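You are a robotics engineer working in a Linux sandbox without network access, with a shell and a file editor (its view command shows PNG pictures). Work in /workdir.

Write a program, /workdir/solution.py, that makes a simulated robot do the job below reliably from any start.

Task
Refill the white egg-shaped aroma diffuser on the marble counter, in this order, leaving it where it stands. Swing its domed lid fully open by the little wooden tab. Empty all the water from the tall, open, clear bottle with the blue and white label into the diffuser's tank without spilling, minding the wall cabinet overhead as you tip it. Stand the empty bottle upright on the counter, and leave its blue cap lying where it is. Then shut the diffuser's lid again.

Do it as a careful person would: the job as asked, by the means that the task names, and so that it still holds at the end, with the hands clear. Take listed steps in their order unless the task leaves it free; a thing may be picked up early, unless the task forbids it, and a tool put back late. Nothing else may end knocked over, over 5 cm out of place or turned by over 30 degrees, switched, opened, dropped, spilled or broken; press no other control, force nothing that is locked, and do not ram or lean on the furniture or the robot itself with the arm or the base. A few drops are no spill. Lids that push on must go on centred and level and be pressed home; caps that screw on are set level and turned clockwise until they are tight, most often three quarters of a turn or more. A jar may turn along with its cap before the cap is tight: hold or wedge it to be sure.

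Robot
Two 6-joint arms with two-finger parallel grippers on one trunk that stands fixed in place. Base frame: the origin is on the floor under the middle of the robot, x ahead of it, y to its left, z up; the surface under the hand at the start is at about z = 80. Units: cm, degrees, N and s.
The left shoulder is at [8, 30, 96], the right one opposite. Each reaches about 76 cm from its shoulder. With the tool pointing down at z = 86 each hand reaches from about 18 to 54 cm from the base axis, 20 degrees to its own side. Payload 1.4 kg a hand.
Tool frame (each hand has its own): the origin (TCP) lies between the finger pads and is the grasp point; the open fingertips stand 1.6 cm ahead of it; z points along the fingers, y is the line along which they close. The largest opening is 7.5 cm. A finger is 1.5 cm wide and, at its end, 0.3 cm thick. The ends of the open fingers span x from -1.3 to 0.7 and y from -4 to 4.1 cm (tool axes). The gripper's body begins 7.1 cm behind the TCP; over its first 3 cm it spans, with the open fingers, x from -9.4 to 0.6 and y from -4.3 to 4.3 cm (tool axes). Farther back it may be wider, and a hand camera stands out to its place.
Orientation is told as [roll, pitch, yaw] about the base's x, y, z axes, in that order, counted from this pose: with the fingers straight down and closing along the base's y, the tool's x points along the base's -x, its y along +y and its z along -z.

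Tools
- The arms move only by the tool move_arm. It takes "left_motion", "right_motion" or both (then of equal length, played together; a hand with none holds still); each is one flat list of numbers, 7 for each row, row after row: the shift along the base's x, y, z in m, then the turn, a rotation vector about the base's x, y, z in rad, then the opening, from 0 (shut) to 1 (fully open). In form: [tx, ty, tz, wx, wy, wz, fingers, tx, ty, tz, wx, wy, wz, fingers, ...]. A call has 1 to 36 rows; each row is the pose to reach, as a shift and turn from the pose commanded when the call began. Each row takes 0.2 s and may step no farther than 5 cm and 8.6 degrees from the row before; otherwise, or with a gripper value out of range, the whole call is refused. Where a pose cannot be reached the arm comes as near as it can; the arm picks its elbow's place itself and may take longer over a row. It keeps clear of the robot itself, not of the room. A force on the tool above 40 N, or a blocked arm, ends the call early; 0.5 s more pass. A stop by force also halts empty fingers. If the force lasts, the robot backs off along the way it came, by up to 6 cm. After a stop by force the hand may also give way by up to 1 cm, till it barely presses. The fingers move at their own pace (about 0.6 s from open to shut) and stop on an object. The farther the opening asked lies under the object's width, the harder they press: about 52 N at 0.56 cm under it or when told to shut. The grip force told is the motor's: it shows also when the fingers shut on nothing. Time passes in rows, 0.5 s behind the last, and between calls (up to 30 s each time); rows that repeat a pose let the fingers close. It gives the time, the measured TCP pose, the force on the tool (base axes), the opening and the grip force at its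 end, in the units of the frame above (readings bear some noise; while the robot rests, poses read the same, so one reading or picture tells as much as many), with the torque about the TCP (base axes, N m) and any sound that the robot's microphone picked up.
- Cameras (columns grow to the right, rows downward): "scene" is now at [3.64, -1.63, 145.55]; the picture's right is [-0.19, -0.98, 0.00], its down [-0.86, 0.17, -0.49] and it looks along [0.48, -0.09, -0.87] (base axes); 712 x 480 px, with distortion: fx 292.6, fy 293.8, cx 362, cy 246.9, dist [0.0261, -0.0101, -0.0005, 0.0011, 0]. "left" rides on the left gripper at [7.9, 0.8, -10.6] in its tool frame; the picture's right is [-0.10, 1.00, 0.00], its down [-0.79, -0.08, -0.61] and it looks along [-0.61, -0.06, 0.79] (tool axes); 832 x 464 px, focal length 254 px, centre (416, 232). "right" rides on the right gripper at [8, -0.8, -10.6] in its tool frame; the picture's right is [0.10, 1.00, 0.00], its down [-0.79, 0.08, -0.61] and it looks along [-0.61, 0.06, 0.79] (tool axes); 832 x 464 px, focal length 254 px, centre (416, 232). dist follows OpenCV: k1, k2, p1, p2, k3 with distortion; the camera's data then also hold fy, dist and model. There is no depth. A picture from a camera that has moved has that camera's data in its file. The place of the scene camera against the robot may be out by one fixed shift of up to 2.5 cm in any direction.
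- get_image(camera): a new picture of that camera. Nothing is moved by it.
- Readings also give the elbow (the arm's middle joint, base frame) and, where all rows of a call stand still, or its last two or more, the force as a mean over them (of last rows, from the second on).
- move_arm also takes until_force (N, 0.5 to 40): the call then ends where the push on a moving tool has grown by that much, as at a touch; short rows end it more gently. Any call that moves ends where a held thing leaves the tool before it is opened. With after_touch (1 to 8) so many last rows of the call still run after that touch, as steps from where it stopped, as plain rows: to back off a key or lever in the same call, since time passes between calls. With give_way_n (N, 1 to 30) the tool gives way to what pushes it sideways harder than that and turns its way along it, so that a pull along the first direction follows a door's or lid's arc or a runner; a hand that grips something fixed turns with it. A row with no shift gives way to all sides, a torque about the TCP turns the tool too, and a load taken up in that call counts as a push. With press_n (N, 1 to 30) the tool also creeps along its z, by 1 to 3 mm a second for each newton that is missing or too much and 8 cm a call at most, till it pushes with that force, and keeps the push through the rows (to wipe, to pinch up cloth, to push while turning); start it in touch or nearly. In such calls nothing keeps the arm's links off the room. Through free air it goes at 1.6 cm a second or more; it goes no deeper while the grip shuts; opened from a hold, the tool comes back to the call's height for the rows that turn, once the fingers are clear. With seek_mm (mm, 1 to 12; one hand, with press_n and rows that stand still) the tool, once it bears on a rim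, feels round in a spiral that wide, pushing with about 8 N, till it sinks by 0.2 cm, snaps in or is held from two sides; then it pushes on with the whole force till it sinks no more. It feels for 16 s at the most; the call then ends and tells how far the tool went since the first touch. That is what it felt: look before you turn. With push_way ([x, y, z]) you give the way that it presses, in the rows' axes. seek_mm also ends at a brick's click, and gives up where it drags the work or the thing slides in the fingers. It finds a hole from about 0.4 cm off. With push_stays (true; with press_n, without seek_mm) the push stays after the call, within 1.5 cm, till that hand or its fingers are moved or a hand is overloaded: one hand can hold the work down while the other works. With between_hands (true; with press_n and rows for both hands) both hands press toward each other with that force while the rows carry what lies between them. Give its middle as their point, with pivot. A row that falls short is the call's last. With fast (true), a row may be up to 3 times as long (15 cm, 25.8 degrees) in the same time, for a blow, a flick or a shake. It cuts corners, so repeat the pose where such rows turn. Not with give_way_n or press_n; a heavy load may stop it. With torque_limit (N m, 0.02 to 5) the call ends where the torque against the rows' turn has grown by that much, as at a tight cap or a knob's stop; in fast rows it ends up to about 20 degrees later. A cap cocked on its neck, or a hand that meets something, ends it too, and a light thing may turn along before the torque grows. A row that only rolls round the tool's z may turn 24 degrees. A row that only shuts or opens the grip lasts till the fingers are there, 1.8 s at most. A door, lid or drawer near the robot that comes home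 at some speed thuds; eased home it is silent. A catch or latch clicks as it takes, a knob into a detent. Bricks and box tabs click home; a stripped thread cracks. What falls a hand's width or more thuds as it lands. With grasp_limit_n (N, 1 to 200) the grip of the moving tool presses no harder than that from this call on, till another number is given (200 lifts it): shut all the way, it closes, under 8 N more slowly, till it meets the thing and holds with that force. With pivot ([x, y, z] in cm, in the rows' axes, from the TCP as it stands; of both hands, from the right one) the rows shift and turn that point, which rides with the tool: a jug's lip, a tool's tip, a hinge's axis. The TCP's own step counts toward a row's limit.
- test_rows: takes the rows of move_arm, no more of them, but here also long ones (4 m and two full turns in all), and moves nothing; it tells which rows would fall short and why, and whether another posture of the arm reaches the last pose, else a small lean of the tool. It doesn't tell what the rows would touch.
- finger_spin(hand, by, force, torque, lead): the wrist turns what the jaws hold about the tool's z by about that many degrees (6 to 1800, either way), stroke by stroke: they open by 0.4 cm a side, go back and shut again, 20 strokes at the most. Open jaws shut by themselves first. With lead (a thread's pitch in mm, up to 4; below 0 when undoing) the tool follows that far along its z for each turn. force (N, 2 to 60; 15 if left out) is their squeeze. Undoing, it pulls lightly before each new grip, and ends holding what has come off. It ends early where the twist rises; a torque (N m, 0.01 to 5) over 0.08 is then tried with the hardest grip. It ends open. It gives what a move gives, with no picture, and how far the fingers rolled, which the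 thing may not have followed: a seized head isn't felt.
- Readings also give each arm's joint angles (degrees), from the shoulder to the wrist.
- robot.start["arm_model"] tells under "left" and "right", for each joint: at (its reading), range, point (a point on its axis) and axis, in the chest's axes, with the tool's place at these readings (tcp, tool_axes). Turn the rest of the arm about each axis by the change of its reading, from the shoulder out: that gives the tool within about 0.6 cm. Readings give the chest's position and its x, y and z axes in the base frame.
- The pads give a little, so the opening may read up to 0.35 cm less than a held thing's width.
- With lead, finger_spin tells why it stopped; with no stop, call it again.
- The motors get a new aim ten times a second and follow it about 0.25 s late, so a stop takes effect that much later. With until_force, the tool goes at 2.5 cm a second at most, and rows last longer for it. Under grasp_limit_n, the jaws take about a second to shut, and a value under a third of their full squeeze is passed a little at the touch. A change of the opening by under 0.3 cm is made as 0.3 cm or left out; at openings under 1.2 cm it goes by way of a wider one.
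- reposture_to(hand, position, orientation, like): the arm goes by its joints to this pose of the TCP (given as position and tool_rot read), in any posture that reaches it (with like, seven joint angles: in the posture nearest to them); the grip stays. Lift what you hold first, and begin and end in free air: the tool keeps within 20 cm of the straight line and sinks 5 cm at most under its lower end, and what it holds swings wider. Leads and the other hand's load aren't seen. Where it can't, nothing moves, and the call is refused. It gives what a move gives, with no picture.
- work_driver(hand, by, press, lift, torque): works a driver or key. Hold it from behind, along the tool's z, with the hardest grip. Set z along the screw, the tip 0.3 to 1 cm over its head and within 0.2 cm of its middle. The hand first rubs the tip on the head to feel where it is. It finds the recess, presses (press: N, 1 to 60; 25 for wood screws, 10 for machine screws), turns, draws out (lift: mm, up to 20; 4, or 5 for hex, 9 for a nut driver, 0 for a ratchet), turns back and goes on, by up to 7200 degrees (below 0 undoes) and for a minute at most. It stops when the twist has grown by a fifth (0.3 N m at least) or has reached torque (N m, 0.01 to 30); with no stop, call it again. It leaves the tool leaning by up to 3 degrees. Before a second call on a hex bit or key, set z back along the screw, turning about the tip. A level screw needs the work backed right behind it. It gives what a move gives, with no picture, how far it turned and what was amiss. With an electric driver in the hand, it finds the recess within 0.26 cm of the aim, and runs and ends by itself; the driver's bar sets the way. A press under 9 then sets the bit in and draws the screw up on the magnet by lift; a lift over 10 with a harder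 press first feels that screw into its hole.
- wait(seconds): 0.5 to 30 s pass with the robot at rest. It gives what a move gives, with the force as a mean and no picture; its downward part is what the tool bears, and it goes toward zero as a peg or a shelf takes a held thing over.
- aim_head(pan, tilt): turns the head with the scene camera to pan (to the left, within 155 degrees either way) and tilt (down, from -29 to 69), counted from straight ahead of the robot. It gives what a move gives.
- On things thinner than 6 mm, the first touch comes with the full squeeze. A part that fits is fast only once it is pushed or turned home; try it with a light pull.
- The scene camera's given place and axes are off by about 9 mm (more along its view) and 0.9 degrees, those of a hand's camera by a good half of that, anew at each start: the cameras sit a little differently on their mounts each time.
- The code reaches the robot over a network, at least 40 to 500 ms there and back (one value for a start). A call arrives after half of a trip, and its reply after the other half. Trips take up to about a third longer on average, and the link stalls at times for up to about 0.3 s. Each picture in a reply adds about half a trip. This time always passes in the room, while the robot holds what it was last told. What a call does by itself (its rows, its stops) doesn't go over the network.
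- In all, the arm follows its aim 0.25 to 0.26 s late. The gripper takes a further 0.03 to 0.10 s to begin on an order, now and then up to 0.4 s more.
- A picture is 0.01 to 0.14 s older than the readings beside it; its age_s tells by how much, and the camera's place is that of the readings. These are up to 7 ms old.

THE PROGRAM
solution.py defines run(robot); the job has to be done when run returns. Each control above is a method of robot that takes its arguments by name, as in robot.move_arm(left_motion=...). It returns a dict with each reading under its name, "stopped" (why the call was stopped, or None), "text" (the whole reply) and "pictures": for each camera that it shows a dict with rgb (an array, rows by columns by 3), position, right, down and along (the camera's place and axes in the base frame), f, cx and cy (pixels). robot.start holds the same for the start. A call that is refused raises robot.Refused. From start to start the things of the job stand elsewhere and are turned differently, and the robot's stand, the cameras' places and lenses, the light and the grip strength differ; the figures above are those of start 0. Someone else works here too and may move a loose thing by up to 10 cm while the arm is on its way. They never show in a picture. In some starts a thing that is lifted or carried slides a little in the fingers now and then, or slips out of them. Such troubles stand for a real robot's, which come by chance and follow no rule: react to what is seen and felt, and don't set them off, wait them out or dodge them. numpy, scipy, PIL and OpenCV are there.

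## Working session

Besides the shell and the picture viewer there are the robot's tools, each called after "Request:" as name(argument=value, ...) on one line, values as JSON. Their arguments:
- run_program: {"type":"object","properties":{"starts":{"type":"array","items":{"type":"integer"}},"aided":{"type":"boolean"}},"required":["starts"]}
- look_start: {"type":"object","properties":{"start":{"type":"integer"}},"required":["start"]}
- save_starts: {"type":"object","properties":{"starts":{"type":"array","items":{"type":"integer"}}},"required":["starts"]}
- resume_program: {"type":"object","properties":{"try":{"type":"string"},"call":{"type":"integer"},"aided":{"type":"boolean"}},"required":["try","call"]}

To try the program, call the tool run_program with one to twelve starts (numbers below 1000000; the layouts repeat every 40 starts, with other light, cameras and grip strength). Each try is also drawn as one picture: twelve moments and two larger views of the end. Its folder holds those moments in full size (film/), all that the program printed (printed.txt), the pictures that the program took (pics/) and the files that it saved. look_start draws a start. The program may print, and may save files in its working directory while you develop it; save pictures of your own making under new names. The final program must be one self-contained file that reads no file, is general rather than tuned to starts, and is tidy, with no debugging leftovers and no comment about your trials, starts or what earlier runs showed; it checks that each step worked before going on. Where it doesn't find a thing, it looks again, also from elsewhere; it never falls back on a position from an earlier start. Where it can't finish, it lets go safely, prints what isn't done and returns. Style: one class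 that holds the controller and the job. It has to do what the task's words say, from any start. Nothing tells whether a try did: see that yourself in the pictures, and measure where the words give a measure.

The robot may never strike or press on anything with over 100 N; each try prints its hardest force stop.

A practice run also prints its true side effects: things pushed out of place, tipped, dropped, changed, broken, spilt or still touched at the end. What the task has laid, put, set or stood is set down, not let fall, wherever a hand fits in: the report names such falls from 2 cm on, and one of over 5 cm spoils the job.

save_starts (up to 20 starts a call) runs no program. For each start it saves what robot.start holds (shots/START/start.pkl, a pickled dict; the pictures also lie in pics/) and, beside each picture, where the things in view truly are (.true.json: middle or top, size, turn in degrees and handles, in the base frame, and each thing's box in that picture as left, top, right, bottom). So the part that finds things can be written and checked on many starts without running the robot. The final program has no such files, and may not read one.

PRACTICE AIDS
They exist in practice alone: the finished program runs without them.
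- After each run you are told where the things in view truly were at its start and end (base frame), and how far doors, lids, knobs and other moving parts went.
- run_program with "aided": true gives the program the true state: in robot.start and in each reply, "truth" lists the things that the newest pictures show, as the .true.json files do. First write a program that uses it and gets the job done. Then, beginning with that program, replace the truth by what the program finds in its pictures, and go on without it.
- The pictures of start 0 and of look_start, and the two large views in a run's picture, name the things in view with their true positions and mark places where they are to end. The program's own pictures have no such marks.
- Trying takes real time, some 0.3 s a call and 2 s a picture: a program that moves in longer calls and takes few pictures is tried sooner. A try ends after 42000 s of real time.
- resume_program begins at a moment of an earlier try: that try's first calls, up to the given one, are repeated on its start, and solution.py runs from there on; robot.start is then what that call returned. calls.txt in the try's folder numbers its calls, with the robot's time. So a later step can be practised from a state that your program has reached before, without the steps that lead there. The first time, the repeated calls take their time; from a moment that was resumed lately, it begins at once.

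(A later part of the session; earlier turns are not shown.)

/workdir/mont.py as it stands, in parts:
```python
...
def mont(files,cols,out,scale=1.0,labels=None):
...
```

```bash
cd /workdir && cat src/20_motion.py dev/x_common.py dev/x3.py build.sh; cat dev/rep.py; cat mont.py; ls runs/011_start30 runs/011_start30/pics runs/011_start30/film; cat runs/011_start30/notes.txt | head -60
```

```text
    # ------------------------------------------------------------------ moving

    def read(self, reply):
        for hand in HANDS:
            axes = Rotation.from_euler("xyz", reply[hand + "_tool_rot"], degrees=True).as_matrix() @ TOOL_DOWN
            told = np.radians(np.delete(reply[hand + "_joint angles"], 2))
            exact = inverse(hand, np.array(reply[hand + "_position"]), axes)
            self.joints[hand] = exact if np.abs(exact - told).max() < 0.25 * DEG else told
            self.width[hand] = reply[hand + "_gripper_width"]
            self.force[hand] = np.array(reply[hand + "_contact_force"])

    def send(self, hand, path, **options):
        """Command a row for each posture; tell whether all of them ran."""
        while len(path):
            start, aim = forward(hand, self.command[hand]), forward(hand, path)
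            turns = turn_vector(aim.axes @ start.axes.T)
            count = min(36, np.argmax(np.r_[np.linalg.norm(turns, axis=1), math.pi] > 110 * DEG))
            rows = np.column_stack([(aim.tcp - start.tcp) / 100, turns, np.full(len(path), self.opening[hand] / FULL_OPENING)])
            reply = self.robot.move_arm(**{hand + "_motion": rows[:count].ravel().tolist()}, **options)
            self.read(reply)
            if reply["stopped"] or "out of reach" in reply["text"]:
                self.command[hand] = self.joints[hand].copy()
                return False
            self.command[hand], path = path[count - 1], path[count:]
        return True

    def move(self, hand, path, speed=15.0, **options):
        """Go through some postures at up to that many cm a second, leading each joint by its friction."""
        path = np.vstack([self.joints[hand], path])
        path = along(path, np.linspace(0, 1, 20 * len(path) - 19))
        arm = forward(hand, path)
        turns = np.linalg.norm(turn_vector(arm.axes[1:] @ arm.axes[:-1].transpose(0, 2, 1)), axis=1)
        steps = np.maximum(np.linalg.norm(np.diff(arm.tcp, axis=0), axis=1), turns * 28)
        reach = np.r_[0, np.cumsum(steps + 1e-9)]
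        count = math.ceil(reach[-1] / (0.2 * speed)) + 2
        pace = np.minimum(np.minimum(np.arange(count), np.arange(count)[::-1]) + 1, 3)
        rows = along(path, np.interp(np.cumsum(pace) / pace.sum() * reach[-1], reach, np.linspace(0, 1, len(path))))
        lead = self.command[hand] - self.sag[hand] - path[0]
        for row, step in zip(rows, np.diff(rows, axis=0, prepend=path[:1])):
            lead = np.clip(lead + 4 * step, -JOINT_FRICTION, JOINT_FRICTION)
            row += self.sag[hand] + lead
        return self.send(hand, np.vstack([(self.command[hand] + rows[0]) / 2, rows]), **options)

    def follow(self, hand, path, speed=15.0):
        if not self.move(hand, path, speed):
            raise Trouble(f"the {hand} arm was stopped on its way")

    def miss(self, hand, goal):
        return np.linalg.norm(forward(hand, goal).tcp - forward(hand, self.joints[hand]).tcp)

    def settle(self, hand, goal, tolerance=0.15):
        """Correct a hand in free air till its readings show a posture."""
        for _ in range(3):
            if self.miss(hand, goal) < tolerance and np.abs(goal - self.joints[hand]).max() < 1.5 * DEG:
                return
            self.note_sag(hand)
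            self.follow(hand, goal, 4.0)

    def note_sag(self, hand):
        """Put what friction can't explain of the joints' lag down to the load."""
        lag = self.command[hand] - self.joints[hand]
        self.sag[hand] = np.clip(self.sag[hand], lag - JOINT_FRICTION, lag + JOINT_FRICTION)

    def grip(self, hand, opening, **options):
        if opening != self.opening[hand]:
            self.opening[hand] = opening
            self.send(hand, np.tile(self.command[hand], (4, 1)), **options)


import pickle
np.set_printoptions(precision=2, suppress=True, linewidth=170)
class Rec:
    def __init__(s, robot): s.r=robot; s.start=robot.start; s.Refused=robot.Refused; s.log=[('start',{},robot.start)]; s.T={}; s.take(robot.start); s.last=robot.start; s.i=0
    def take(s,rep):
        for t in rep.get('truth',[]): s.T[t['name']]=t
    def __getattr__(s,n):
        f=getattr(s.r,n)
        def g(**kw):
            rep=f(**kw); s.log.append((n,kw,rep)); s.take(rep); s.i+=1
            if 'clock' in rep: s.last=rep
            if rep.get('stopped'): print('  STOPPED',s.i,n,rep['stopped'])
            if 'leant' in rep['text'] or 'out of reach' in rep['text']: print('  TEXT',s.i,rep['text'][:200])
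            return rep
        return g
    def save(s): pickle.dump(s.log,open('log.pkl','wb'))
class Dev(DiffuserRefill):
    log=[]; hook=None
    def say(j,*a): j.log.append('[%d] '%getattr(j.robot,'i',0)+' '.join(map(str,a)))
    def note(j,tag,*a):
        rb=j.robot; T=rb.T
        if j.hook: j.hook(tag,*a)
        if tag in('mask','map'): return
        if tag=='lid search':
            p,s=a; return j.say(tag,(p[s.argmax()]/DEG).round(),'%.2f'%s.max())
        if tag in('track','search'):
            v,name,f=a; return j.say(tag,v.camera,name,'%d/%d'%(f.found[name],f.due[name]),'tab %d/%d'%(f.found['tab'],f.due['tab']),'' if j.shows(f,name) else 'NO')
        if tag=='plan':
            p=a[0]; return j.say(tag,getattr(p,'hand',''),'%.1f'%p.cost,(p.turns[[0,-1]]/DEG).round().tolist() if hasattr(p,'turns') else (p.choices[[0,7,10]]/[DEG,DEG,1,1]).round().tolist() if hasattr(p,'choices') else (p.held[0].round(1),round(p.heading/DEG)) if p.hand else '')
        h,val,goal=(list(a)+[0,None])[:3] if len(a)==1 else a
        f,A=j.bottle(); lag='' if goal is None else 'miss %s'%(forward(h,j.joints[h]).tcp-forward(h,goal).tcp).round(1)
        D=T.get('aroma diffuser',{}); B=T.get('distilled water bottle',{})
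        j.say(tag,h[0],'%.0f'%val,'lid',T.get('aroma diffuser lid',{}).get('now'),'/%.0f'%(j.get('lid')[0]/DEG),'D',D.get('centre'),D.get('tilt'),'/',j.diffuser()[0][:2].round(1),
              'B',B.get('centre'),B.get('tilt'),'/',(f+9.4*A[:,2]).round(1),'%.0f'%(math.acos(min(A[2,2],1))/DEG),'w',j.width[h],lag,'wall %.1f %.1f'%(j.get('wall')[0],j.side_wall) if tag=='survey' else '')
def run(robot):
    rb=Rec(robot); j=Dev(rb); j.log=[]
    try: j.refill()
    finally: rb.save(); open('notes.txt','w').write('\n'.join(j.log)+'\n'); open('prog.txt','w').write(open('solution.py').read())
#!/bin/bash
cd /workdir; cat src/*.py > dev/core.py; cat src/*.py "$@" > solution.py
"replay a run's log through the solution.py that made it (or the present one)"
import sys,pickle,importlib.util,numpy as np,cv2
sys.path.insert(0,'/workdir'); from mont import mont
np.set_printoptions(precision=2,suppress=True,linewidth=170)
class End(Exception): pass
class Fake:
    Refused=type('Refused',(Exception,),{})
    def __init__(s,run,upto=1e9): s.L=pickle.load(open(f'/workdir/runs/{run}/log.pkl','rb')); s.start=s.L[0][2]; s.i=0; s.upto=upto; s.T={}; s.take(s.start); s.hook=None
    def take(s,rep):
        for t in rep.get('truth',[]): s.T[t['name']]=t
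    def save(s): pass
    def __getattr__(s,n):
        def g(**kw):
            if s.hook: s.hook(s.i,n,kw)
            s.i+=1
            if s.i>=min(len(s.L),s.upto+1): raise End
            m,k,r=s.L[s.i]
            if m!=n: print('DIVERGED at',s.i,m,n); raise End
            s.take(r); return r
        return g
def load(path='/workdir/solution.py'):
    sp=importlib.util.spec_from_file_location('sol',path); m=importlib.util.module_from_spec(sp); sp.loader.exec_module(m); return m
def overlay(j,v,r,sc=1):
    im=cv2.resize(np.ascontiguousarray(v.picture['rgb'][...,::-1]),None,fx=sc,fy=sc,interpolation=cv2.INTER_CUBIC)
    for u,g in zip(j.drawn(v,r.model,r.state),r.good): cv2.circle(im,tuple(((u+.5)*sc-.5).round().astype(int).tolist()),1,(0,255,0) if g else (0,0,255),-1)
    return im
import cv2,numpy as np,sys
def mont(files,cols,out,scale=1.0,labels=None):
    ims=[cv2.imread(f) if isinstance(f,str) else f for f in files]
    h=max(i.shape[0] for i in ims);w=max(i.shape[1] for i in ims)
    rows=(len(ims)+cols-1)//cols
    M=np.zeros((rows*h,cols*w,3),np.uint8)
    for k,i in enumerate(ims):
        i=i.copy()
        if labels: cv2.putText(i,str(labels[k]),(5,20),0,0.6,(0,255,255),2)
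        M[k//cols*h:k//cols*h+i.shape[0],k%cols*w:k%cols*w+i.shape[1]]=i
    if scale!=1: M=cv2.resize(M,None,fx=scale,fy=scale,interpolation=cv2.INTER_AREA if scale<1 else cv2.INTER_CUBIC)
    cv2.imwrite(out,M)
runs/011_start30:
calls.txt
film
film.png
log.pkl
notes.txt
pics
printed.txt
prog.txt
solution.py

runs/011_start30/film:
00_0s.png
01_13s.png
02_33s.png
03_52s.png
04_69s.png
05_91s.png
06_110s.png
07_138s.png
08_172s.png
09_194s.png
10_228s.png
11_242s.png

runs/011_start30/pics:
000_left.json
000_left.png
000_right.json
000_right.png
000_scene.json
000_scene.png
002_scene.json
002_scene.png
012_scene.json
012_scene.png
013_right.json
013_right.png
014_left.json
014_left.png
017_right.json
017_right.png
019_right.json
019_right.png
023_right.json
023_right.png
038_scene.json
038_scene.png
039_right.json
039_right.png
040_left.json
040_left.png
044_right.json
044_right.png
050_right.json
050_right.png
053_right.json
053_right.png
056_right.json
056_right.png
060_right.json
060_right.png
061_right.json
061_right.png
064_right.json
064_right.png
065_right.json
065_right.png
067_right.json
067_right.png
070_right.json
070_right.png
073_right.json
073_right.png
076_right.json
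076_right.png
078_right.json
078_right.png
081_right.json
081_right.png
083_right.json
083_right.png
086_right.json
086_right.png
089_right.json
089_right.png
092_right.json
092_right.png
097_right.json
097_right.png
100_right.json
100_right.png
102_right.json
102_right.png
107_right.json
107_right.png
112_scene.json
112_scene.png
113_right.json
113_right.png
114_left.json
114_left.png
117_right.json
117_right.png
122_right.json
122_right.png
128_right.json
128_right.png
141_scene.json
141_scene.png
142_right.json
142_right.png
143_left.json
143_left.png
[2] search scene bottle 77/114 tab 0/0 
[2] lid search [-122.    0.] 0.60
[2] search scene diffuser 31/31 tab 9/9 
[12] track scene bottle 73/112 tab 10/10 
[12] track scene diffuser 32/32 tab 9/9 
[12] track scene diffuser 32/32 tab 9/9 
[12] track right diffuser 67/71 tab 14/14 
[12] track left diffuser 39/56 tab 0/1 
[12] survey r 0 lid -0.0 /0 D [53.9, -19.8, 85.5] 0 / [ 54.1 -20.1] B [39.2, -8.2, 89.4] 0 / [39.4 -8.4 89.4] 0 w 0.0  wall 80.5 -57.0
[12] plan right 0.1 [[40.0, 0.0, 84.0], [40.0, 0.0, 96.0]]
[14] track right diffuser 108/130 tab 35/41 
[16] track right diffuser 138/161 tab 30/39 
[16] close in r 0 lid -0.0 /-0 D [53.9, -19.8, 85.5] 0 / [ 53.9 -19.7] B [39.2, -8.2, 89.4] 0 / [39.3 -8.3 89.4] 0 w 0.0 miss [-0.  -0.2 -0.1] 
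[19] track right diffuser 125/157 tab 18/24 
[19] close in r 0 lid -0.0 /-0 D [53.9, -19.8, 85.5] 0 / [ 53.8 -19.7] B [39.2, -8.2, 89.4] 0 / [39.3 -8.3 89.4] 0 w 0.0 miss [ 0.2 -0.1  0. ] 
[20] swing r 18 lid 16.1 /18 D [53.9, -19.8, 85.5] 0 / [ 53.8 -19.7] B [39.2, -8.2, 89.4] 0 / [39.3 -8.3 89.4] 0 w 0.0 miss [-0.1  0.  -0.3] 
[21] swing r 36 lid 35.6 /36 D [53.9, -19.8, 85.5] 0 / [ 53.8 -19.7] B [39.2, -8.2, 89.4] 0 / [39.3 -8.3 89.4] 0 w 0.0 miss [ 0.   0.  -0.2] 
[22] swing r 54 lid 54.0 /54 D [53.9, -19.8, 85.5] 0 / [ 53.8 -19.7] B [39.2, -8.2, 89.4] 0 / [39.3 -8.3 89.4] 0 w 0.0 miss [ 0. -0. -0.] 
[23] swing r 72 lid 73.0 /72 D [53.9, -19.8, 85.5] 0 / [ 53.8 -19.7] B [39.2, -8.2, 89.4] 0 / [39.3 -8.3 89.4] 0 w 0.0 miss [ 0.2 -0.1  0.1] 
[24] swing r 90 lid 90.9 /90 D [53.9, -19.8, 85.5] 0 / [ 53.8 -19.7] B [39.2, -8.2, 89.4] 0 / [39.3 -8.3 89.4] 0 w 0.0 miss [ 0.1 -0.1  0.1] 
[25] swing r 108 lid 105.0 /105 D [54.0, -19.6, 85.7] 2 / [ 53.8 -19.7] B [39.2, -8.2, 89.4] 0 / [39.3 -8.3 89.4] 0 w 0.0 miss [ 0.2 -0.1  0.1] 
[32] track scene bottle 72/112 tab 8/9 
[32] track scene diffuser 46/47 tab 8/9 
[32] lid search [-111.  103.] 1.78
[32] track scene diffuser 46/47 tab 8/9 
[32] track right diffuser 79/92 tab 9/16 
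[32] track left diffuser 47/66 tab 12/16 
[32] survey r 0 lid 105.0 /103 D [53.9, -19.8, 85.5] 0 / [ 53.8 -19.9] B [39.2, -8.2, 89.4] 0 / [39.2 -8.3 89.4] 0 w 0.0  wall 80.0 -56.0
[32] plan right 2.1 (array([8.6, 0. , 4. ]), 28)
[35] track right bottle 90/101 tab 0/0 
[40] track right bottle 71/90 tab 0/0 
[40] close in r 0 lid 105.0 /103 D [53.9, -19.8, 85.5] 0 / [ 54.  -19.8] B [39.2, -8.2, 89.4] 0 / [39.4 -8.2 89.4] 0 w 7.51 miss [ 0.  -0.  -0.1] 
[42] track right bottle 69/87 tab 0/0 
[42] close in r 0 lid 105.0 /103 D [53.9, -19.8, 85.5] 0 / [ 54.  -19.8] B [39.2, -8.2, 89.4] 0 / [39.4 -8.3 89.4] 0 w 7.51 miss [ 0.  0. -0.] 
[45] track right bottle 66/82 tab 0/0 
[48] track right bottle 57/76 tab 0/0 
[48] lifted r 0 lid 105.0 /103 D [53.9, -19.8, 85.5] 0 / [ 54.  -19.8] B [38.9, -8.4, 93.2] 1 / [39.3 -8.3 93.2] 0 w 6.53  
[49] track right bottle 56/72 tab 0/0 
[49] plan  2.0 [[40.0, 50.0, 1.0, 0.0], [70.0, 40.0, 2.0, 0.0], [70.0, 30.0, 2.0, 0.0]]
[51] track right bottle 66/84 tab 2/4 
[52] track right diffuser 102/119 tab 2/4 
[54] track right bottle 67/83 tab 0/0 
[54] pour r 15 lid 105.0 /103 D [53.9, -19.8, 85.5] 0 / [ 54.  -19.8] B [53.5, -32.6, 93.8] 15 / [ 53.9 -32.3  93.7] 15 w 6.53 miss [-0.1 -0.1 -0.3] 
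[56] track right bottle 64/81 tab 0/0 
[56] pour r 30 lid 105.0 /103 D [53.9, -19.8, 85.5] 0 / [ 54.  -19.8] B [53.5, -31.8, 94.2] 29 / [ 53.9 -31.6  94. ] 30 w 6.53 miss [-0.1 -0.1 -0.4] 
[59] track right bottle 63/80 tab 0/0 
[59] pour r 44 lid 105.0 /103 D [53.9, -19.8, 85.5] 0 / [ 54.  -19.8] B [53.5, -30.8, 95.3] 44 / [ 53.9 -30.7  95.1] 44 w 6.53 miss [-0.1  0.1 -0.2] 
[61] track right bottle 66/82 tab 0/0 
[61] pour r 56 lid 105.0 /103 D [53.9, -19.8, 85.5] 0 / [ 54.  -19.8] B [53.5, -30.8, 97.3] 55 / [ 53.8 -30.7  97.1] 56 w 6.53 miss [-0.2  0.1  0.1] 
[63] track right bottle 62/79 tab 0/0 
[63] pour r 68 lid 105.0 /103 D [53.9, -19.8, 85.5] 0 / [ 54.  -19.8] B [55.4, -30.7, 95.6] 67 / [ 55.7 -30.6  95.4] 68 w 6.53 miss [-0.3  0.1 -0.2] 
[65] track right bottle 57/74 tab 0/0 
[65] pour r 80 lid 105.0 /103 D [53.9, -19.8, 85.5] 0 / [ 54.  -19.8] B [57.3, -30.2, 95.1] 79 / [ 57.6 -30.1  95. ] 80 w 6.53 miss [-0.3  0.1 -0.1] 
[67] track right bottle 63/80 tab 0/0 
[67] pour r 92 lid 105.0 /103 D [53.9, -19.8, 85.5] 0 / [ 54.  -19.9] B [57.4, -29.8, 96.8] 91 / [ 57.6 -29.8  96.7] 91 w 6.53 miss [-0.1  0.2 -0.1] 
[69] track right bottle 67/84 tab 0/0 
[69] pour r 104 lid 105.0 /103 D [53.9, -19.8, 85.5] 0 / [ 54.  -19.9] B [55.7, -29.2, 97.9] 103 / [ 55.9 -29.4  97.9] 104 w 6.5 miss [0.1 0.2 0.3] 
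[72] track right bottle 64/83 tab 1/7 
[72] pour r 116 lid 105.0 /103 D [53.9, -19.8, 85.5] 0 / [ 54.  -19.9] B [56.8, -27.7, 99.4] 116 / [ 57.1 -28.   99.4] 117 w 6.47 miss [0.1 0.  0.1] 
[74] track right bottle 63/80 tab 0/2 
```

```bash
cd /workdir && python3 -c "
from mont import mont
import glob
fs=['runs/011_start30/pics/%s_right.png'%k for k in ('076','078','081','083','086','089')]
mont(fs,2,'v/a.png',0.95,['68','80','92','104','116','127'])
fs=['runs/011_start30/pics/%s.png'%k for k in ('038_scene','141_scene')]
import cv2
ims=[cv2.imread(f)[100:300,280:540] for f in fs]
mont(ims,2,'v/b.png',3)
"; cat runs/011_start30/calls.txt | sed -n 55,100p; cat runs/011_start30/printed.txt
```

```text
55 110.3 s move_arm
56 110.5 s get_image
57 113.6 s move_arm
58 115.0 s move_arm
59 115.2 s get_image
60 118.1 s move_arm
61 118.2 s get_image
62 122.7 s move_arm
63 122.9 s get_image
64 127.4 s move_arm
65 127.5 s get_image
66 132.0 s move_arm
67 132.2 s get_image
68 137.7 s move_arm
69 137.8 s get_image
70 142.3 s move_arm
71 143.8 s move_arm
72 143.9 s get_image
73 148.2 s move_arm
74 148.3 s get_image
75 152.6 s wait
76 160.5 s move_arm
77 162.9 s move_arm
78 163.1 s get_image
79 172.4 s move_arm
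80 172.6 s get_image
81 175.6 s move_arm
82 175.7 s get_image
83 178.1 s move_arm
84 179.6 s move_arm
85 182.7 s move_arm
86 182.8 s get_image
87 187.0 s move_arm
88 192.9 s move_arm
89 194.0 s aim_head
90 194.2 s get_image
91 194.5 s get_image
92 194.7 s get_image
93 204.6 s move_arm
94 204.7 s get_image
95 207.1 s move_arm
96 208.6 s move_arm
97 210.1 s move_arm
98 211.5 s move_arm
99 211.7 s get_image
100 213.9 s move_arm
```

View /workdir/v/a.png

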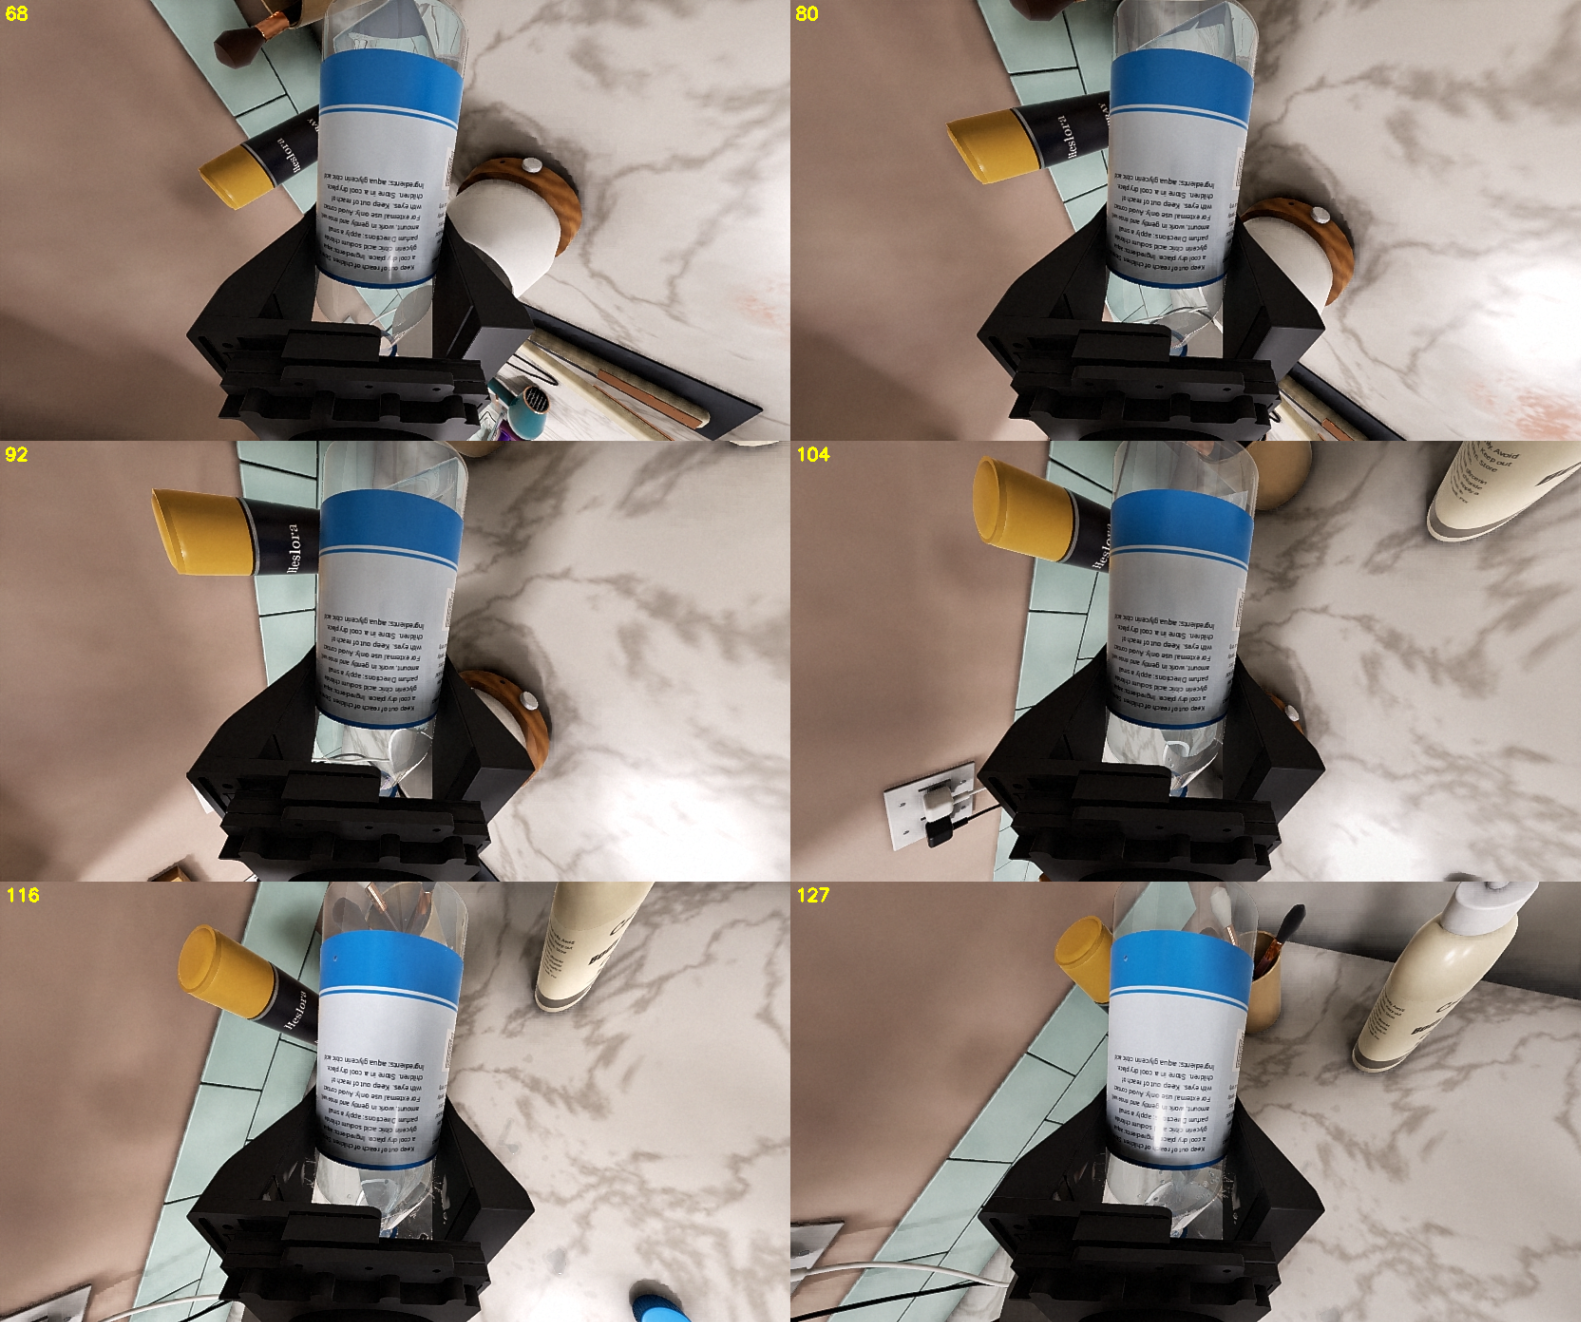

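View /workdir/v/b.png

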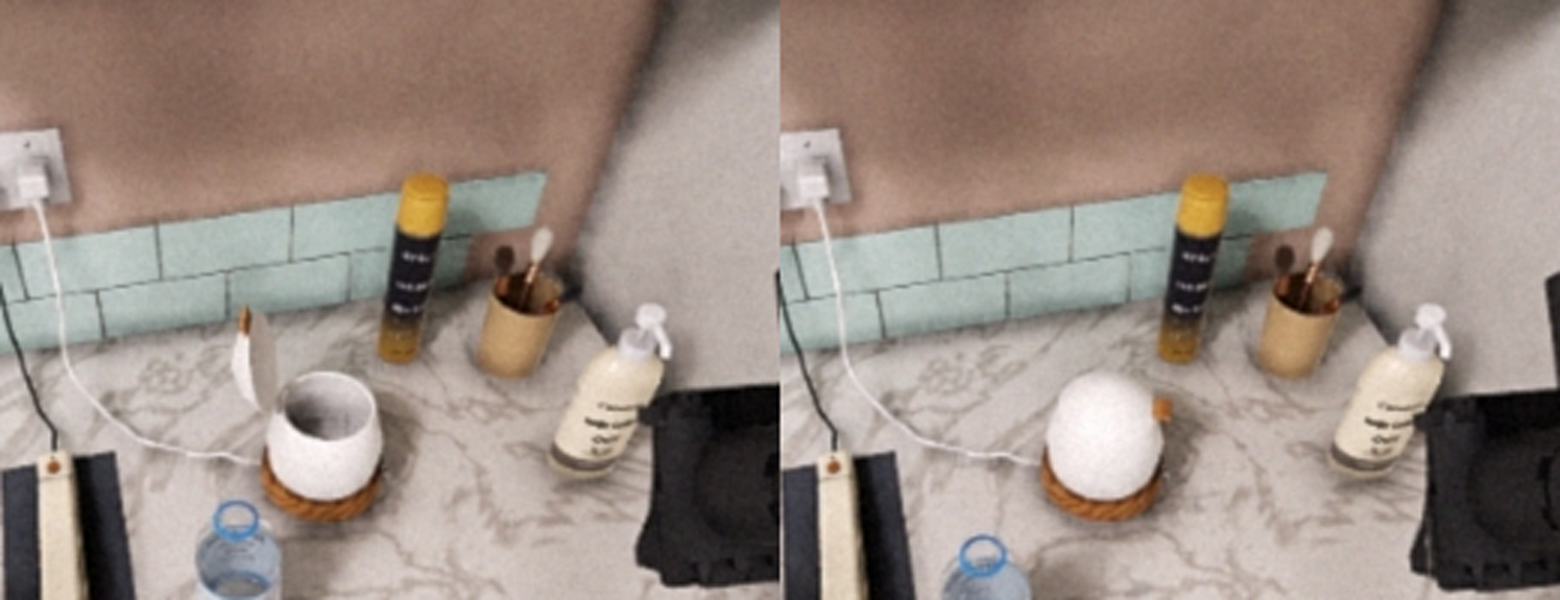

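```bash
cd /workdir && python3 -c "
from mont import mont
import cv2
ims=[cv2.imread('runs/011_start30/pics/%s_right.png'%k)[230:464,230:700] for k in ('083','086','089','092')]
ims=[((i/255.)**0.7*255).astype('uint8') for i in ims]
mont(ims,2,'v/a.png',1.7,['104','116','127','after'])
"; ls runs/011_start22/pics | grep png | tr '\n' ' '; cat runs/011_start22/notes.txt | cut -c1-190 | sed -n 9,110p | grep -v track
```

```text
000_left.png 000_right.png 000_scene.png 002_scene.png 012_scene.png 013_right.png 014_left.png 017_right.png 019_right.png 021_right.png 037_scene.png 038_right.png 039_left.png 042_right.png 044_right.png 047_right.png 062_scene.png 063_right.png 064_left.png 068_right.png 073_right.png 078_right.png 081_right.png 086_right.png 087_right.png 090_right.png 091_right.png 094_right.png 097_right.png 099_right.png 101_right.png 104_right.png 107_right.png 113_right.png 115_right.png 119_right.png 125_right.png 130_right.png 132_right.png 136_right.png 140_right.png 145_scene.png 146_right.png 147_left.png 149_right.png 155_right.png 160_right.png 162_right.png 175_scene.png 176_right.png 177_left.png [12] survey r 0 lid -0.0 /0 D [65.0, -13.1, 85.5] 0 / [ 65.2 -13.2] B [38.0, -12.4, 89.4] 0 / [ 38.1 -12.4  89.4] 0 w 0.0  wall 80.2 -56.5
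[12] plan right 0.1 [[24.0, 0.0, 96.0], [8.0, 8.0, 84.0]]
[16] close in r 0 lid -0.0 /0 D [65.0, -13.1, 85.5] 0 / [ 64.9 -13.2] B [38.0, -12.4, 89.4] 0 / [ 37.8 -12.4  89.4] 0 w 0.0 miss [ 0.3  0.1 -0.2] 
[18] close in r 0 lid -0.0 /-0 D [65.0, -13.1, 85.5] 0 / [ 64.8 -13.2] B [38.0, -12.4, 89.4] 0 / [ 37.8 -12.4  89.4] 0 w 0.0 miss [ 0.1 -0.   0.1] 
[19] swing r 18 lid 11.5 /18 D [65.0, -13.1, 85.5] 0 / [ 64.8 -13.2] B [38.0, -12.4, 89.4] 0 / [ 37.8 -12.4  89.4] 0 w 0.0 miss [-0.1  0.1 -0.9] 
[20] swing r 36 lid 33.6 /36 D [65.0, -13.1, 85.5] 0 / [ 64.8 -13.2] B [38.0, -12.4, 89.4] 0 / [ 37.8 -12.4  89.4] 0 w 0.0 miss [-0.1 -0.   0.7] 
[21] swing r 54 lid 33.6 /54 D [65.0, -13.1, 85.5] 0 / [ 64.8 -13.2] B [38.0, -12.4, 89.4] 0 / [ 37.8 -12.4  89.4] 0 w 0.0 miss [-0.  -0.1  1. ] 
[22] swing r 72 lid 33.6 /72 D [65.0, -13.1, 85.5] 0 / [ 64.8 -13.2] B [38.0, -12.4, 89.4] 0 / [ 37.8 -12.4  89.4] 0 w 0.0 miss [-0.1 -0.   0.7] 
[23] swing r 90 lid 33.6 /90 D [65.0, -13.1, 85.5] 0 / [ 64.8 -13.2] B [38.0, -12.4, 89.4] 0 / [ 37.8 -12.4  89.4] 0 w 0.0 miss [ 0.1 -0.   0. ] 
[24] swing r 108 lid 33.6 /105 D [65.0, -13.1, 85.5] 0 / [ 64.8 -13.2] B [38.0, -12.4, 89.4] 0 / [ 37.8 -12.4  89.4] 0 w 0.0 miss [ 0. -0.  0.] 
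[31] lid search [165.  33.] 1.44
[31] survey r 0 lid 33.6 /34 D [65.0, -13.1, 85.5] 0 / [ 64.8 -13.2] B [38.0, -12.4, 89.4] 0 / [ 37.7 -12.4  89.4] 0 w 0.0  wall 79.8 -56.0
[31] plan right 0.0 [[8.0, 24.0, -72.0], [8.0, 24.0, -36.0]]
[35] close in r 0 lid 33.6 /34 D [65.0, -13.1, 85.5] 0 / [ 64.9 -13.3] B [38.0, -12.4, 89.4] 0 / [ 37.9 -12.4  89.4] 0 w 0.0 miss [-0.1  0.2  0. ] 
[37] close in r 0 lid 33.6 /34 D [65.0, -13.1, 85.5] 0 / [ 64.9 -13.3] B [38.0, -12.4, 89.4] 0 / [ 37.9 -12.4  89.4] 0 w 0.0 miss [0.1 0.  0. ] 
[38] swing r 46 lid 43.4 /46 D [65.0, -13.1, 85.5] 0 / [ 64.9 -13.3] B [38.0, -12.4, 89.4] 0 / [ 37.9 -12.4  89.4] 0 w 0.0 miss [-0.2 -0.  -0.5] 
[39] swing r 58 lid 56.7 /58 D [65.0, -13.1, 85.5] 0 / [ 64.9 -13.3] B [38.0, -12.4, 89.4] 0 / [ 37.9 -12.4  89.4] 0 w 0.0 miss [-0.1  0.1 -0.3] 
[40] swing r 71 lid 70.4 /71 D [65.0, -13.1, 85.5] 0 / [ 64.9 -13.3] B [38.0, -12.4, 89.4] 0 / [ 37.9 -12.4  89.4] 0 w 0.0 miss [-0.   0.1 -0.2] 
[41] swing r 83 lid 83.9 /83 D [65.0, -13.1, 85.5] 0 / [ 64.9 -13.3] B [38.0, -12.4, 89.4] 0 / [ 37.9 -12.4  89.4] 0 w 0.0 miss [0.1 0.1 0.1] 
[42] swing r 96 lid 96.5 /96 D [65.0, -13.1, 85.5] 0 / [ 64.9 -13.3] B [38.0, -12.4, 89.4] 0 / [ 37.9 -12.4  89.4] 0 w 0.0 miss [0.1 0.  0.2] 
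[43] swing r 108 lid 105.0 /105 D [65.1, -13.2, 85.6] 1 / [ 64.9 -13.3] B [38.0, -12.4, 89.4] 0 / [ 37.9 -12.4  89.4] 0 w 0.0 miss [-0.1  0.2  0.3] 
[50] lid search [164. 102.] 1.33
[50] survey r 0 lid 105.0 /104 D [65.0, -13.1, 85.5] 0 / [ 64.9 -13.2] B [38.0, -12.4, 89.4] 0 / [ 37.8 -12.4  89.4] 0 w 0.0  wall 79.7 -55.5
[50] plan right 2.1 (array([8.6, 0. , 4. ]), 4)
[57] close in r 0 lid 105.0 /104 D [65.0, -13.1, 85.5] 0 / [ 65.1 -13.2] B [38.0, -12.4, 89.4] 0 / [ 38.1 -12.4  89.4] 0 w 7.5 miss [-0.   0.1  0.1] 
[61] close in r 0 lid 105.0 /104 D [65.0, -13.1, 85.5] 0 / [ 65.1 -13.2] B [38.0, -12.4, 89.4] 0 / [ 38.1 -12.4  89.4] 0 w 7.5 miss [-0.   0.   0.1] 
[68] lifted r 0 lid 105.0 /104 D [65.0, -13.1, 85.5] 0 / [ 65.1 -13.1] B [37.8, -12.4, 93.4] 1 / [ 38.1 -12.5  93.4] 0 w 6.47  
[69] plan  1.9 [[-20.0, -60.0, 1.0, 0.0], [-30.0, -40.0, 2.0, 0.0], [-20.0, -40.0, 1.0, 0.0]]
[75] pour r 15 lid 105.0 /104 D [65.0, -13.1, 85.5] 0 / [ 65.1 -13.2] B [62.7, -0.8, 94.9] 15 / [62.8 -0.9 94.9] 15 w 6.47 miss [-0.1  0.2 -0.3] 
[77] pour r 30 lid 105.0 /104 D [65.0, -13.1, 85.5] 0 / [ 65.1 -13.2] B [65.0, -1.4, 94.7] 30 / [65.3 -1.6 94.6] 30 w 6.47 miss [ 0.1 -0.3  0.1] 
[79] pour r 44 lid 105.0 /104 D [65.0, -13.1, 85.5] 0 / [ 65.1 -13.2] B [64.8, -2.5, 94.9] 43 / [65.  -2.7 94.8] 43 w 6.47 miss [-0.  -0.4 -0.2] 
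[81] pour r 56 lid 105.0 /104 D [65.0, -13.1, 85.5] 0 / [ 65.1 -13.2] B [64.9, -2.4, 96.8] 55 / [65.1 -2.5 96.7] 56 w 6.47 miss [ 0.1 -0.3 -0.2] 
[83] pour r 68 lid 105.0 /104 D [65.0, -13.1, 85.5] 0 / [ 65.1 -13.2] B [65.0, -2.4, 95.4] 66 / [65.2 -2.4 95.3] 67 w 6.47 miss [-0.  -0.3 -0.2] 
[86] pour r 80 lid 105.0 /104 D [65.0, -13.1, 85.5] 0 / [ 65.1 -13.2] B [63.1, -2.4, 95.4] 73 / [63.2 -2.3 95.2] 76 w 6.4 miss [-0.   0.2  0. ] 
[91] pour r 92 lid 105.0 /104 D [65.0, -13.1, 85.5] 0 / [ 65.1 -13.1] B [61.5, -3.0, 96.9] 89 / [61.3 -2.7 96.9] 92 w 6.4 miss [-0.1  0.1  0.1] 
[93] pour r 104 lid 105.0 /104 D [65.0, -13.1, 85.5] 0 / [ 65.1 -13.1] B [61.7, -3.7, 98.3] 102 / [61.7 -3.7 98.4] 104 w 6.4 miss [ 0.1 -0.  -0.2] 
[96] pour r 116 lid 105.0 /104 D [65.0, -13.1, 85.5] 0 / [ 65.1 -13.1] B [62.2, -5.0, 100.4] 115 / [ 61.9  -4.6 100.5] 117 w 6.38 miss [-0.2  0.1  0.1] 
[101] pour r 127 lid 105.0 /104 D [65.0, -13.1, 85.5] 0 / [ 65.1 -13.2] B [61.6, -7.0, 100.5] 126 / [ 61.3  -6.7 100.7] 127 w 6.38 miss [-0.2  0.1  0. ] 
[111] down r 0 lid 105.0 /104 D [65.0, -13.1, 85.5] 0 / [ 65.1 -13.1] B [38.0, -12.4, 89.4] 0 / [ 38.4 -12.1  89.3] 0 w 6.35  
[114] stood r 0 lid 105.0 /104 D [65.0, -13.1, 85.5] 0 / [ 65.2 -13.1] B [38.0, -12.3, 89.4] 0 / [ 38.2 -12.2  89.4] 0 w 7.5  
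[120] lid search [164. 101.] 1.41
[120] survey r 0 lid 105.0 /103 D [65.0, -13.1, 85.5] 0 / [ 65.2 -13.1] B [38.0, -12.3, 89.4] 0 / [ 38.2 -12.2  89.4] 0 w 0.0  wall 79.9 -55.5
[120] plan right 1.0 [[56.0, 8.0, 12.0], [64.0, 8.0, 0.0]]
[127] close in r 0 lid 105.0 /104 D [65.0, -13.1, 85.5] 0 / [ 65.7 -11.5] B [38.0, -12.3, 89.4] 0 / [ 38.2 -12.2  89.4] 0 w 0.0 miss [ 0.2  0.1 -1.1] 
[132] close in r 0 lid 105.0 /104 D [65.0, -13.1, 85.5] 0 / [ 65.7 -11.5] B [38.0, -12.3, 89.4] 0 / [ 38.2 -12.2  89.4] 0 w 0.0 miss [-0.  -0.2 -0.1] 
[134] close in r 0 lid 105.0 /104 D [65.0, -13.1, 85.5] 0 / [ 65.7 -11.5] B [38.0, -12.3, 89.4] 0 / [ 38.2 -12.2  89.4] 0 w 0.0 miss [0.1 0.  0.1] 
[135] swing r 86 lid 86.7 /86 D [65.1, -13.1, 85.5] 0 / [ 65.7 -11.5] B [38.0, -12.3, 89.4] 0 / [ 38.2 -12.2  89.4] 0 w 0.0 miss [ 0.3 -0.4 -0.6] 
[136] swing r 68 lid 64.7 /68 D [65.2, -13.0, 85.5] 0 / [ 65.7 -11.5] B [38.0, -12.3, 89.4] 0 / [ 38.2 -12.2  89.4] 0 w 0.0 miss [-0.1  0.1 -0. ] 
[137] swing r 50 lid 49.7 /50 D [64.8, -12.9, 85.5] 0 / [ 65.7 -11.5] B [38.0, -12.3, 89.4] 0 / [ 38.2 -12.2  89.4] 0 w 0.0 miss [-0.2  0.1  0.2] 
[138] swing r 33 lid 33.4 /33 D [64.8, -12.9, 85.5] 0 / [ 65.7 -11.5] B [38.0, -12.3, 89.4] 0 / [ 38.2 -12.2  89.4] 0 w 0.0 miss [-0.4  0.3  0.3] 
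[139] swing r 15 lid 17.0 /15 D [64.8, -12.9, 85.5] 0 / [ 65.7 -11.5] B [38.0, -12.3, 89.4] 0 / [ 38.2 -12.2  89.4] 0 w 0.0 miss [-0.3  0.3  0.2] 
[140] swing r -3 lid -0.0 /0 D [64.8, -12.9, 85.5] 0 / [ 65.7 -11.5] B [38.0, -12.3, 89.4] 0 / [ 38.2 -12.2  89.4] 0 w 0.0 miss [-0.3  0.2  0.3] 
[147] lid search [161.   0.] 1.75
```

View /workdir/v/a.png

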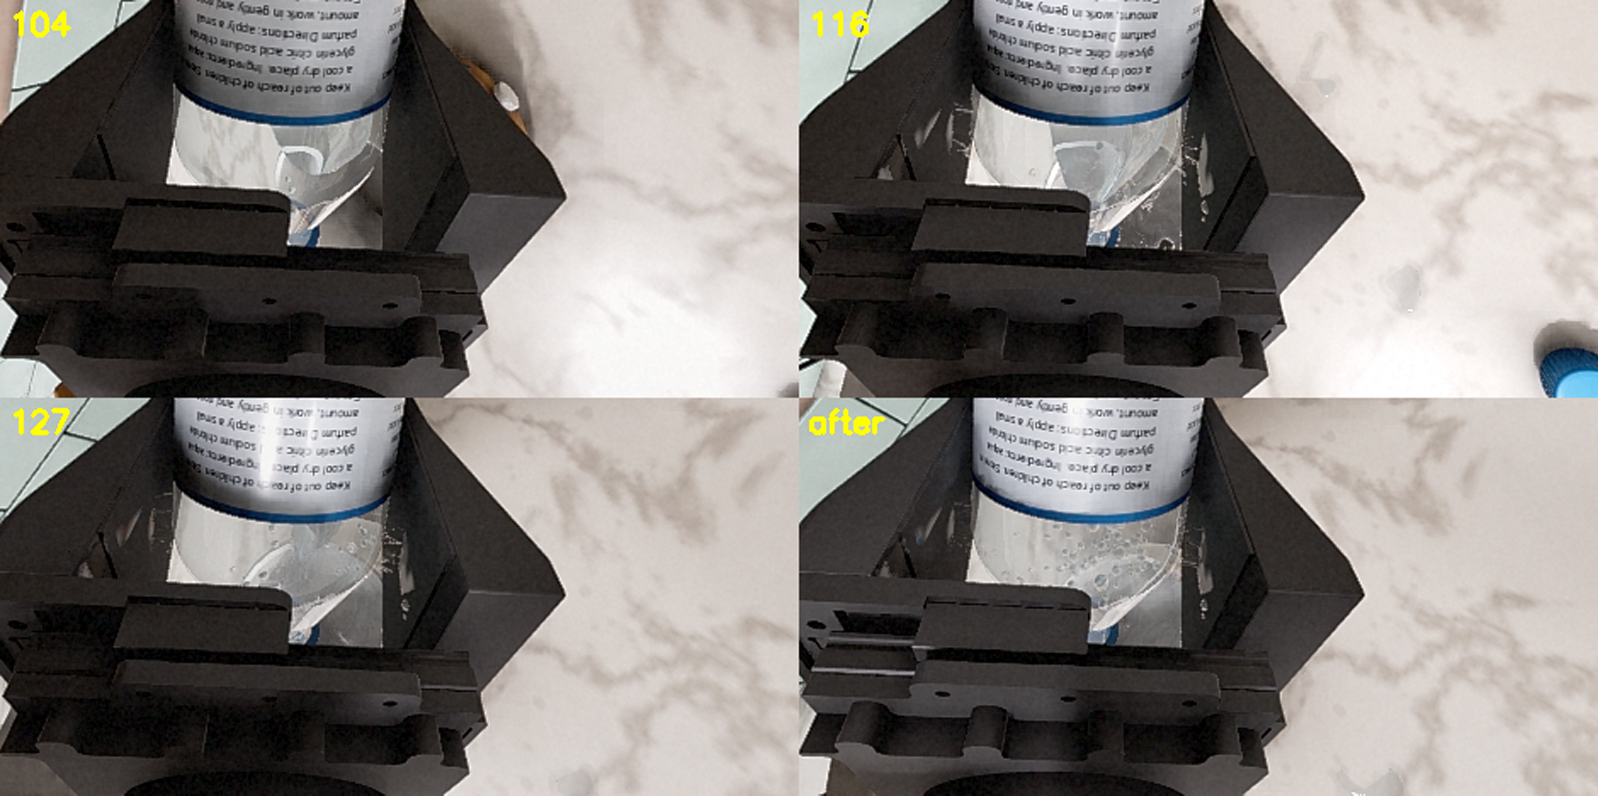

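```bash
cd /workdir && ls runs/011_start22/film runs/010_start30/film; python3 -c "
from mont import mont
import cv2,glob
a=cv2.imread('runs/011_start30/film/07_138s.png'); print(a.shape)
fs=['runs/011_start30/film/06_110s.png','runs/011_start30/film/07_138s.png']+sorted(glob.glob('runs/011_start22/film/*'))[7:9]
mont(fs,2,'v/a.png',1.0)
"
```

```text
runs/010_start30/film:
00_0s.png
01_15s.png
02_35s.png
03_43s.png
04_53s.png
05_80s.png
06_96s.png
07_109s.png
08_123s.png
09_134s.png
10_159s.png
11_175s.png

runs/011_start22/film:
00_0s.png
01_15s.png
02_39s.png
03_57s.png
04_72s.png
05_97s.png
06_113s.png
07_149s.png
08_186s.png
09_221s.png
10_271s.png
11_293s.png
(400, 640, 3)
```

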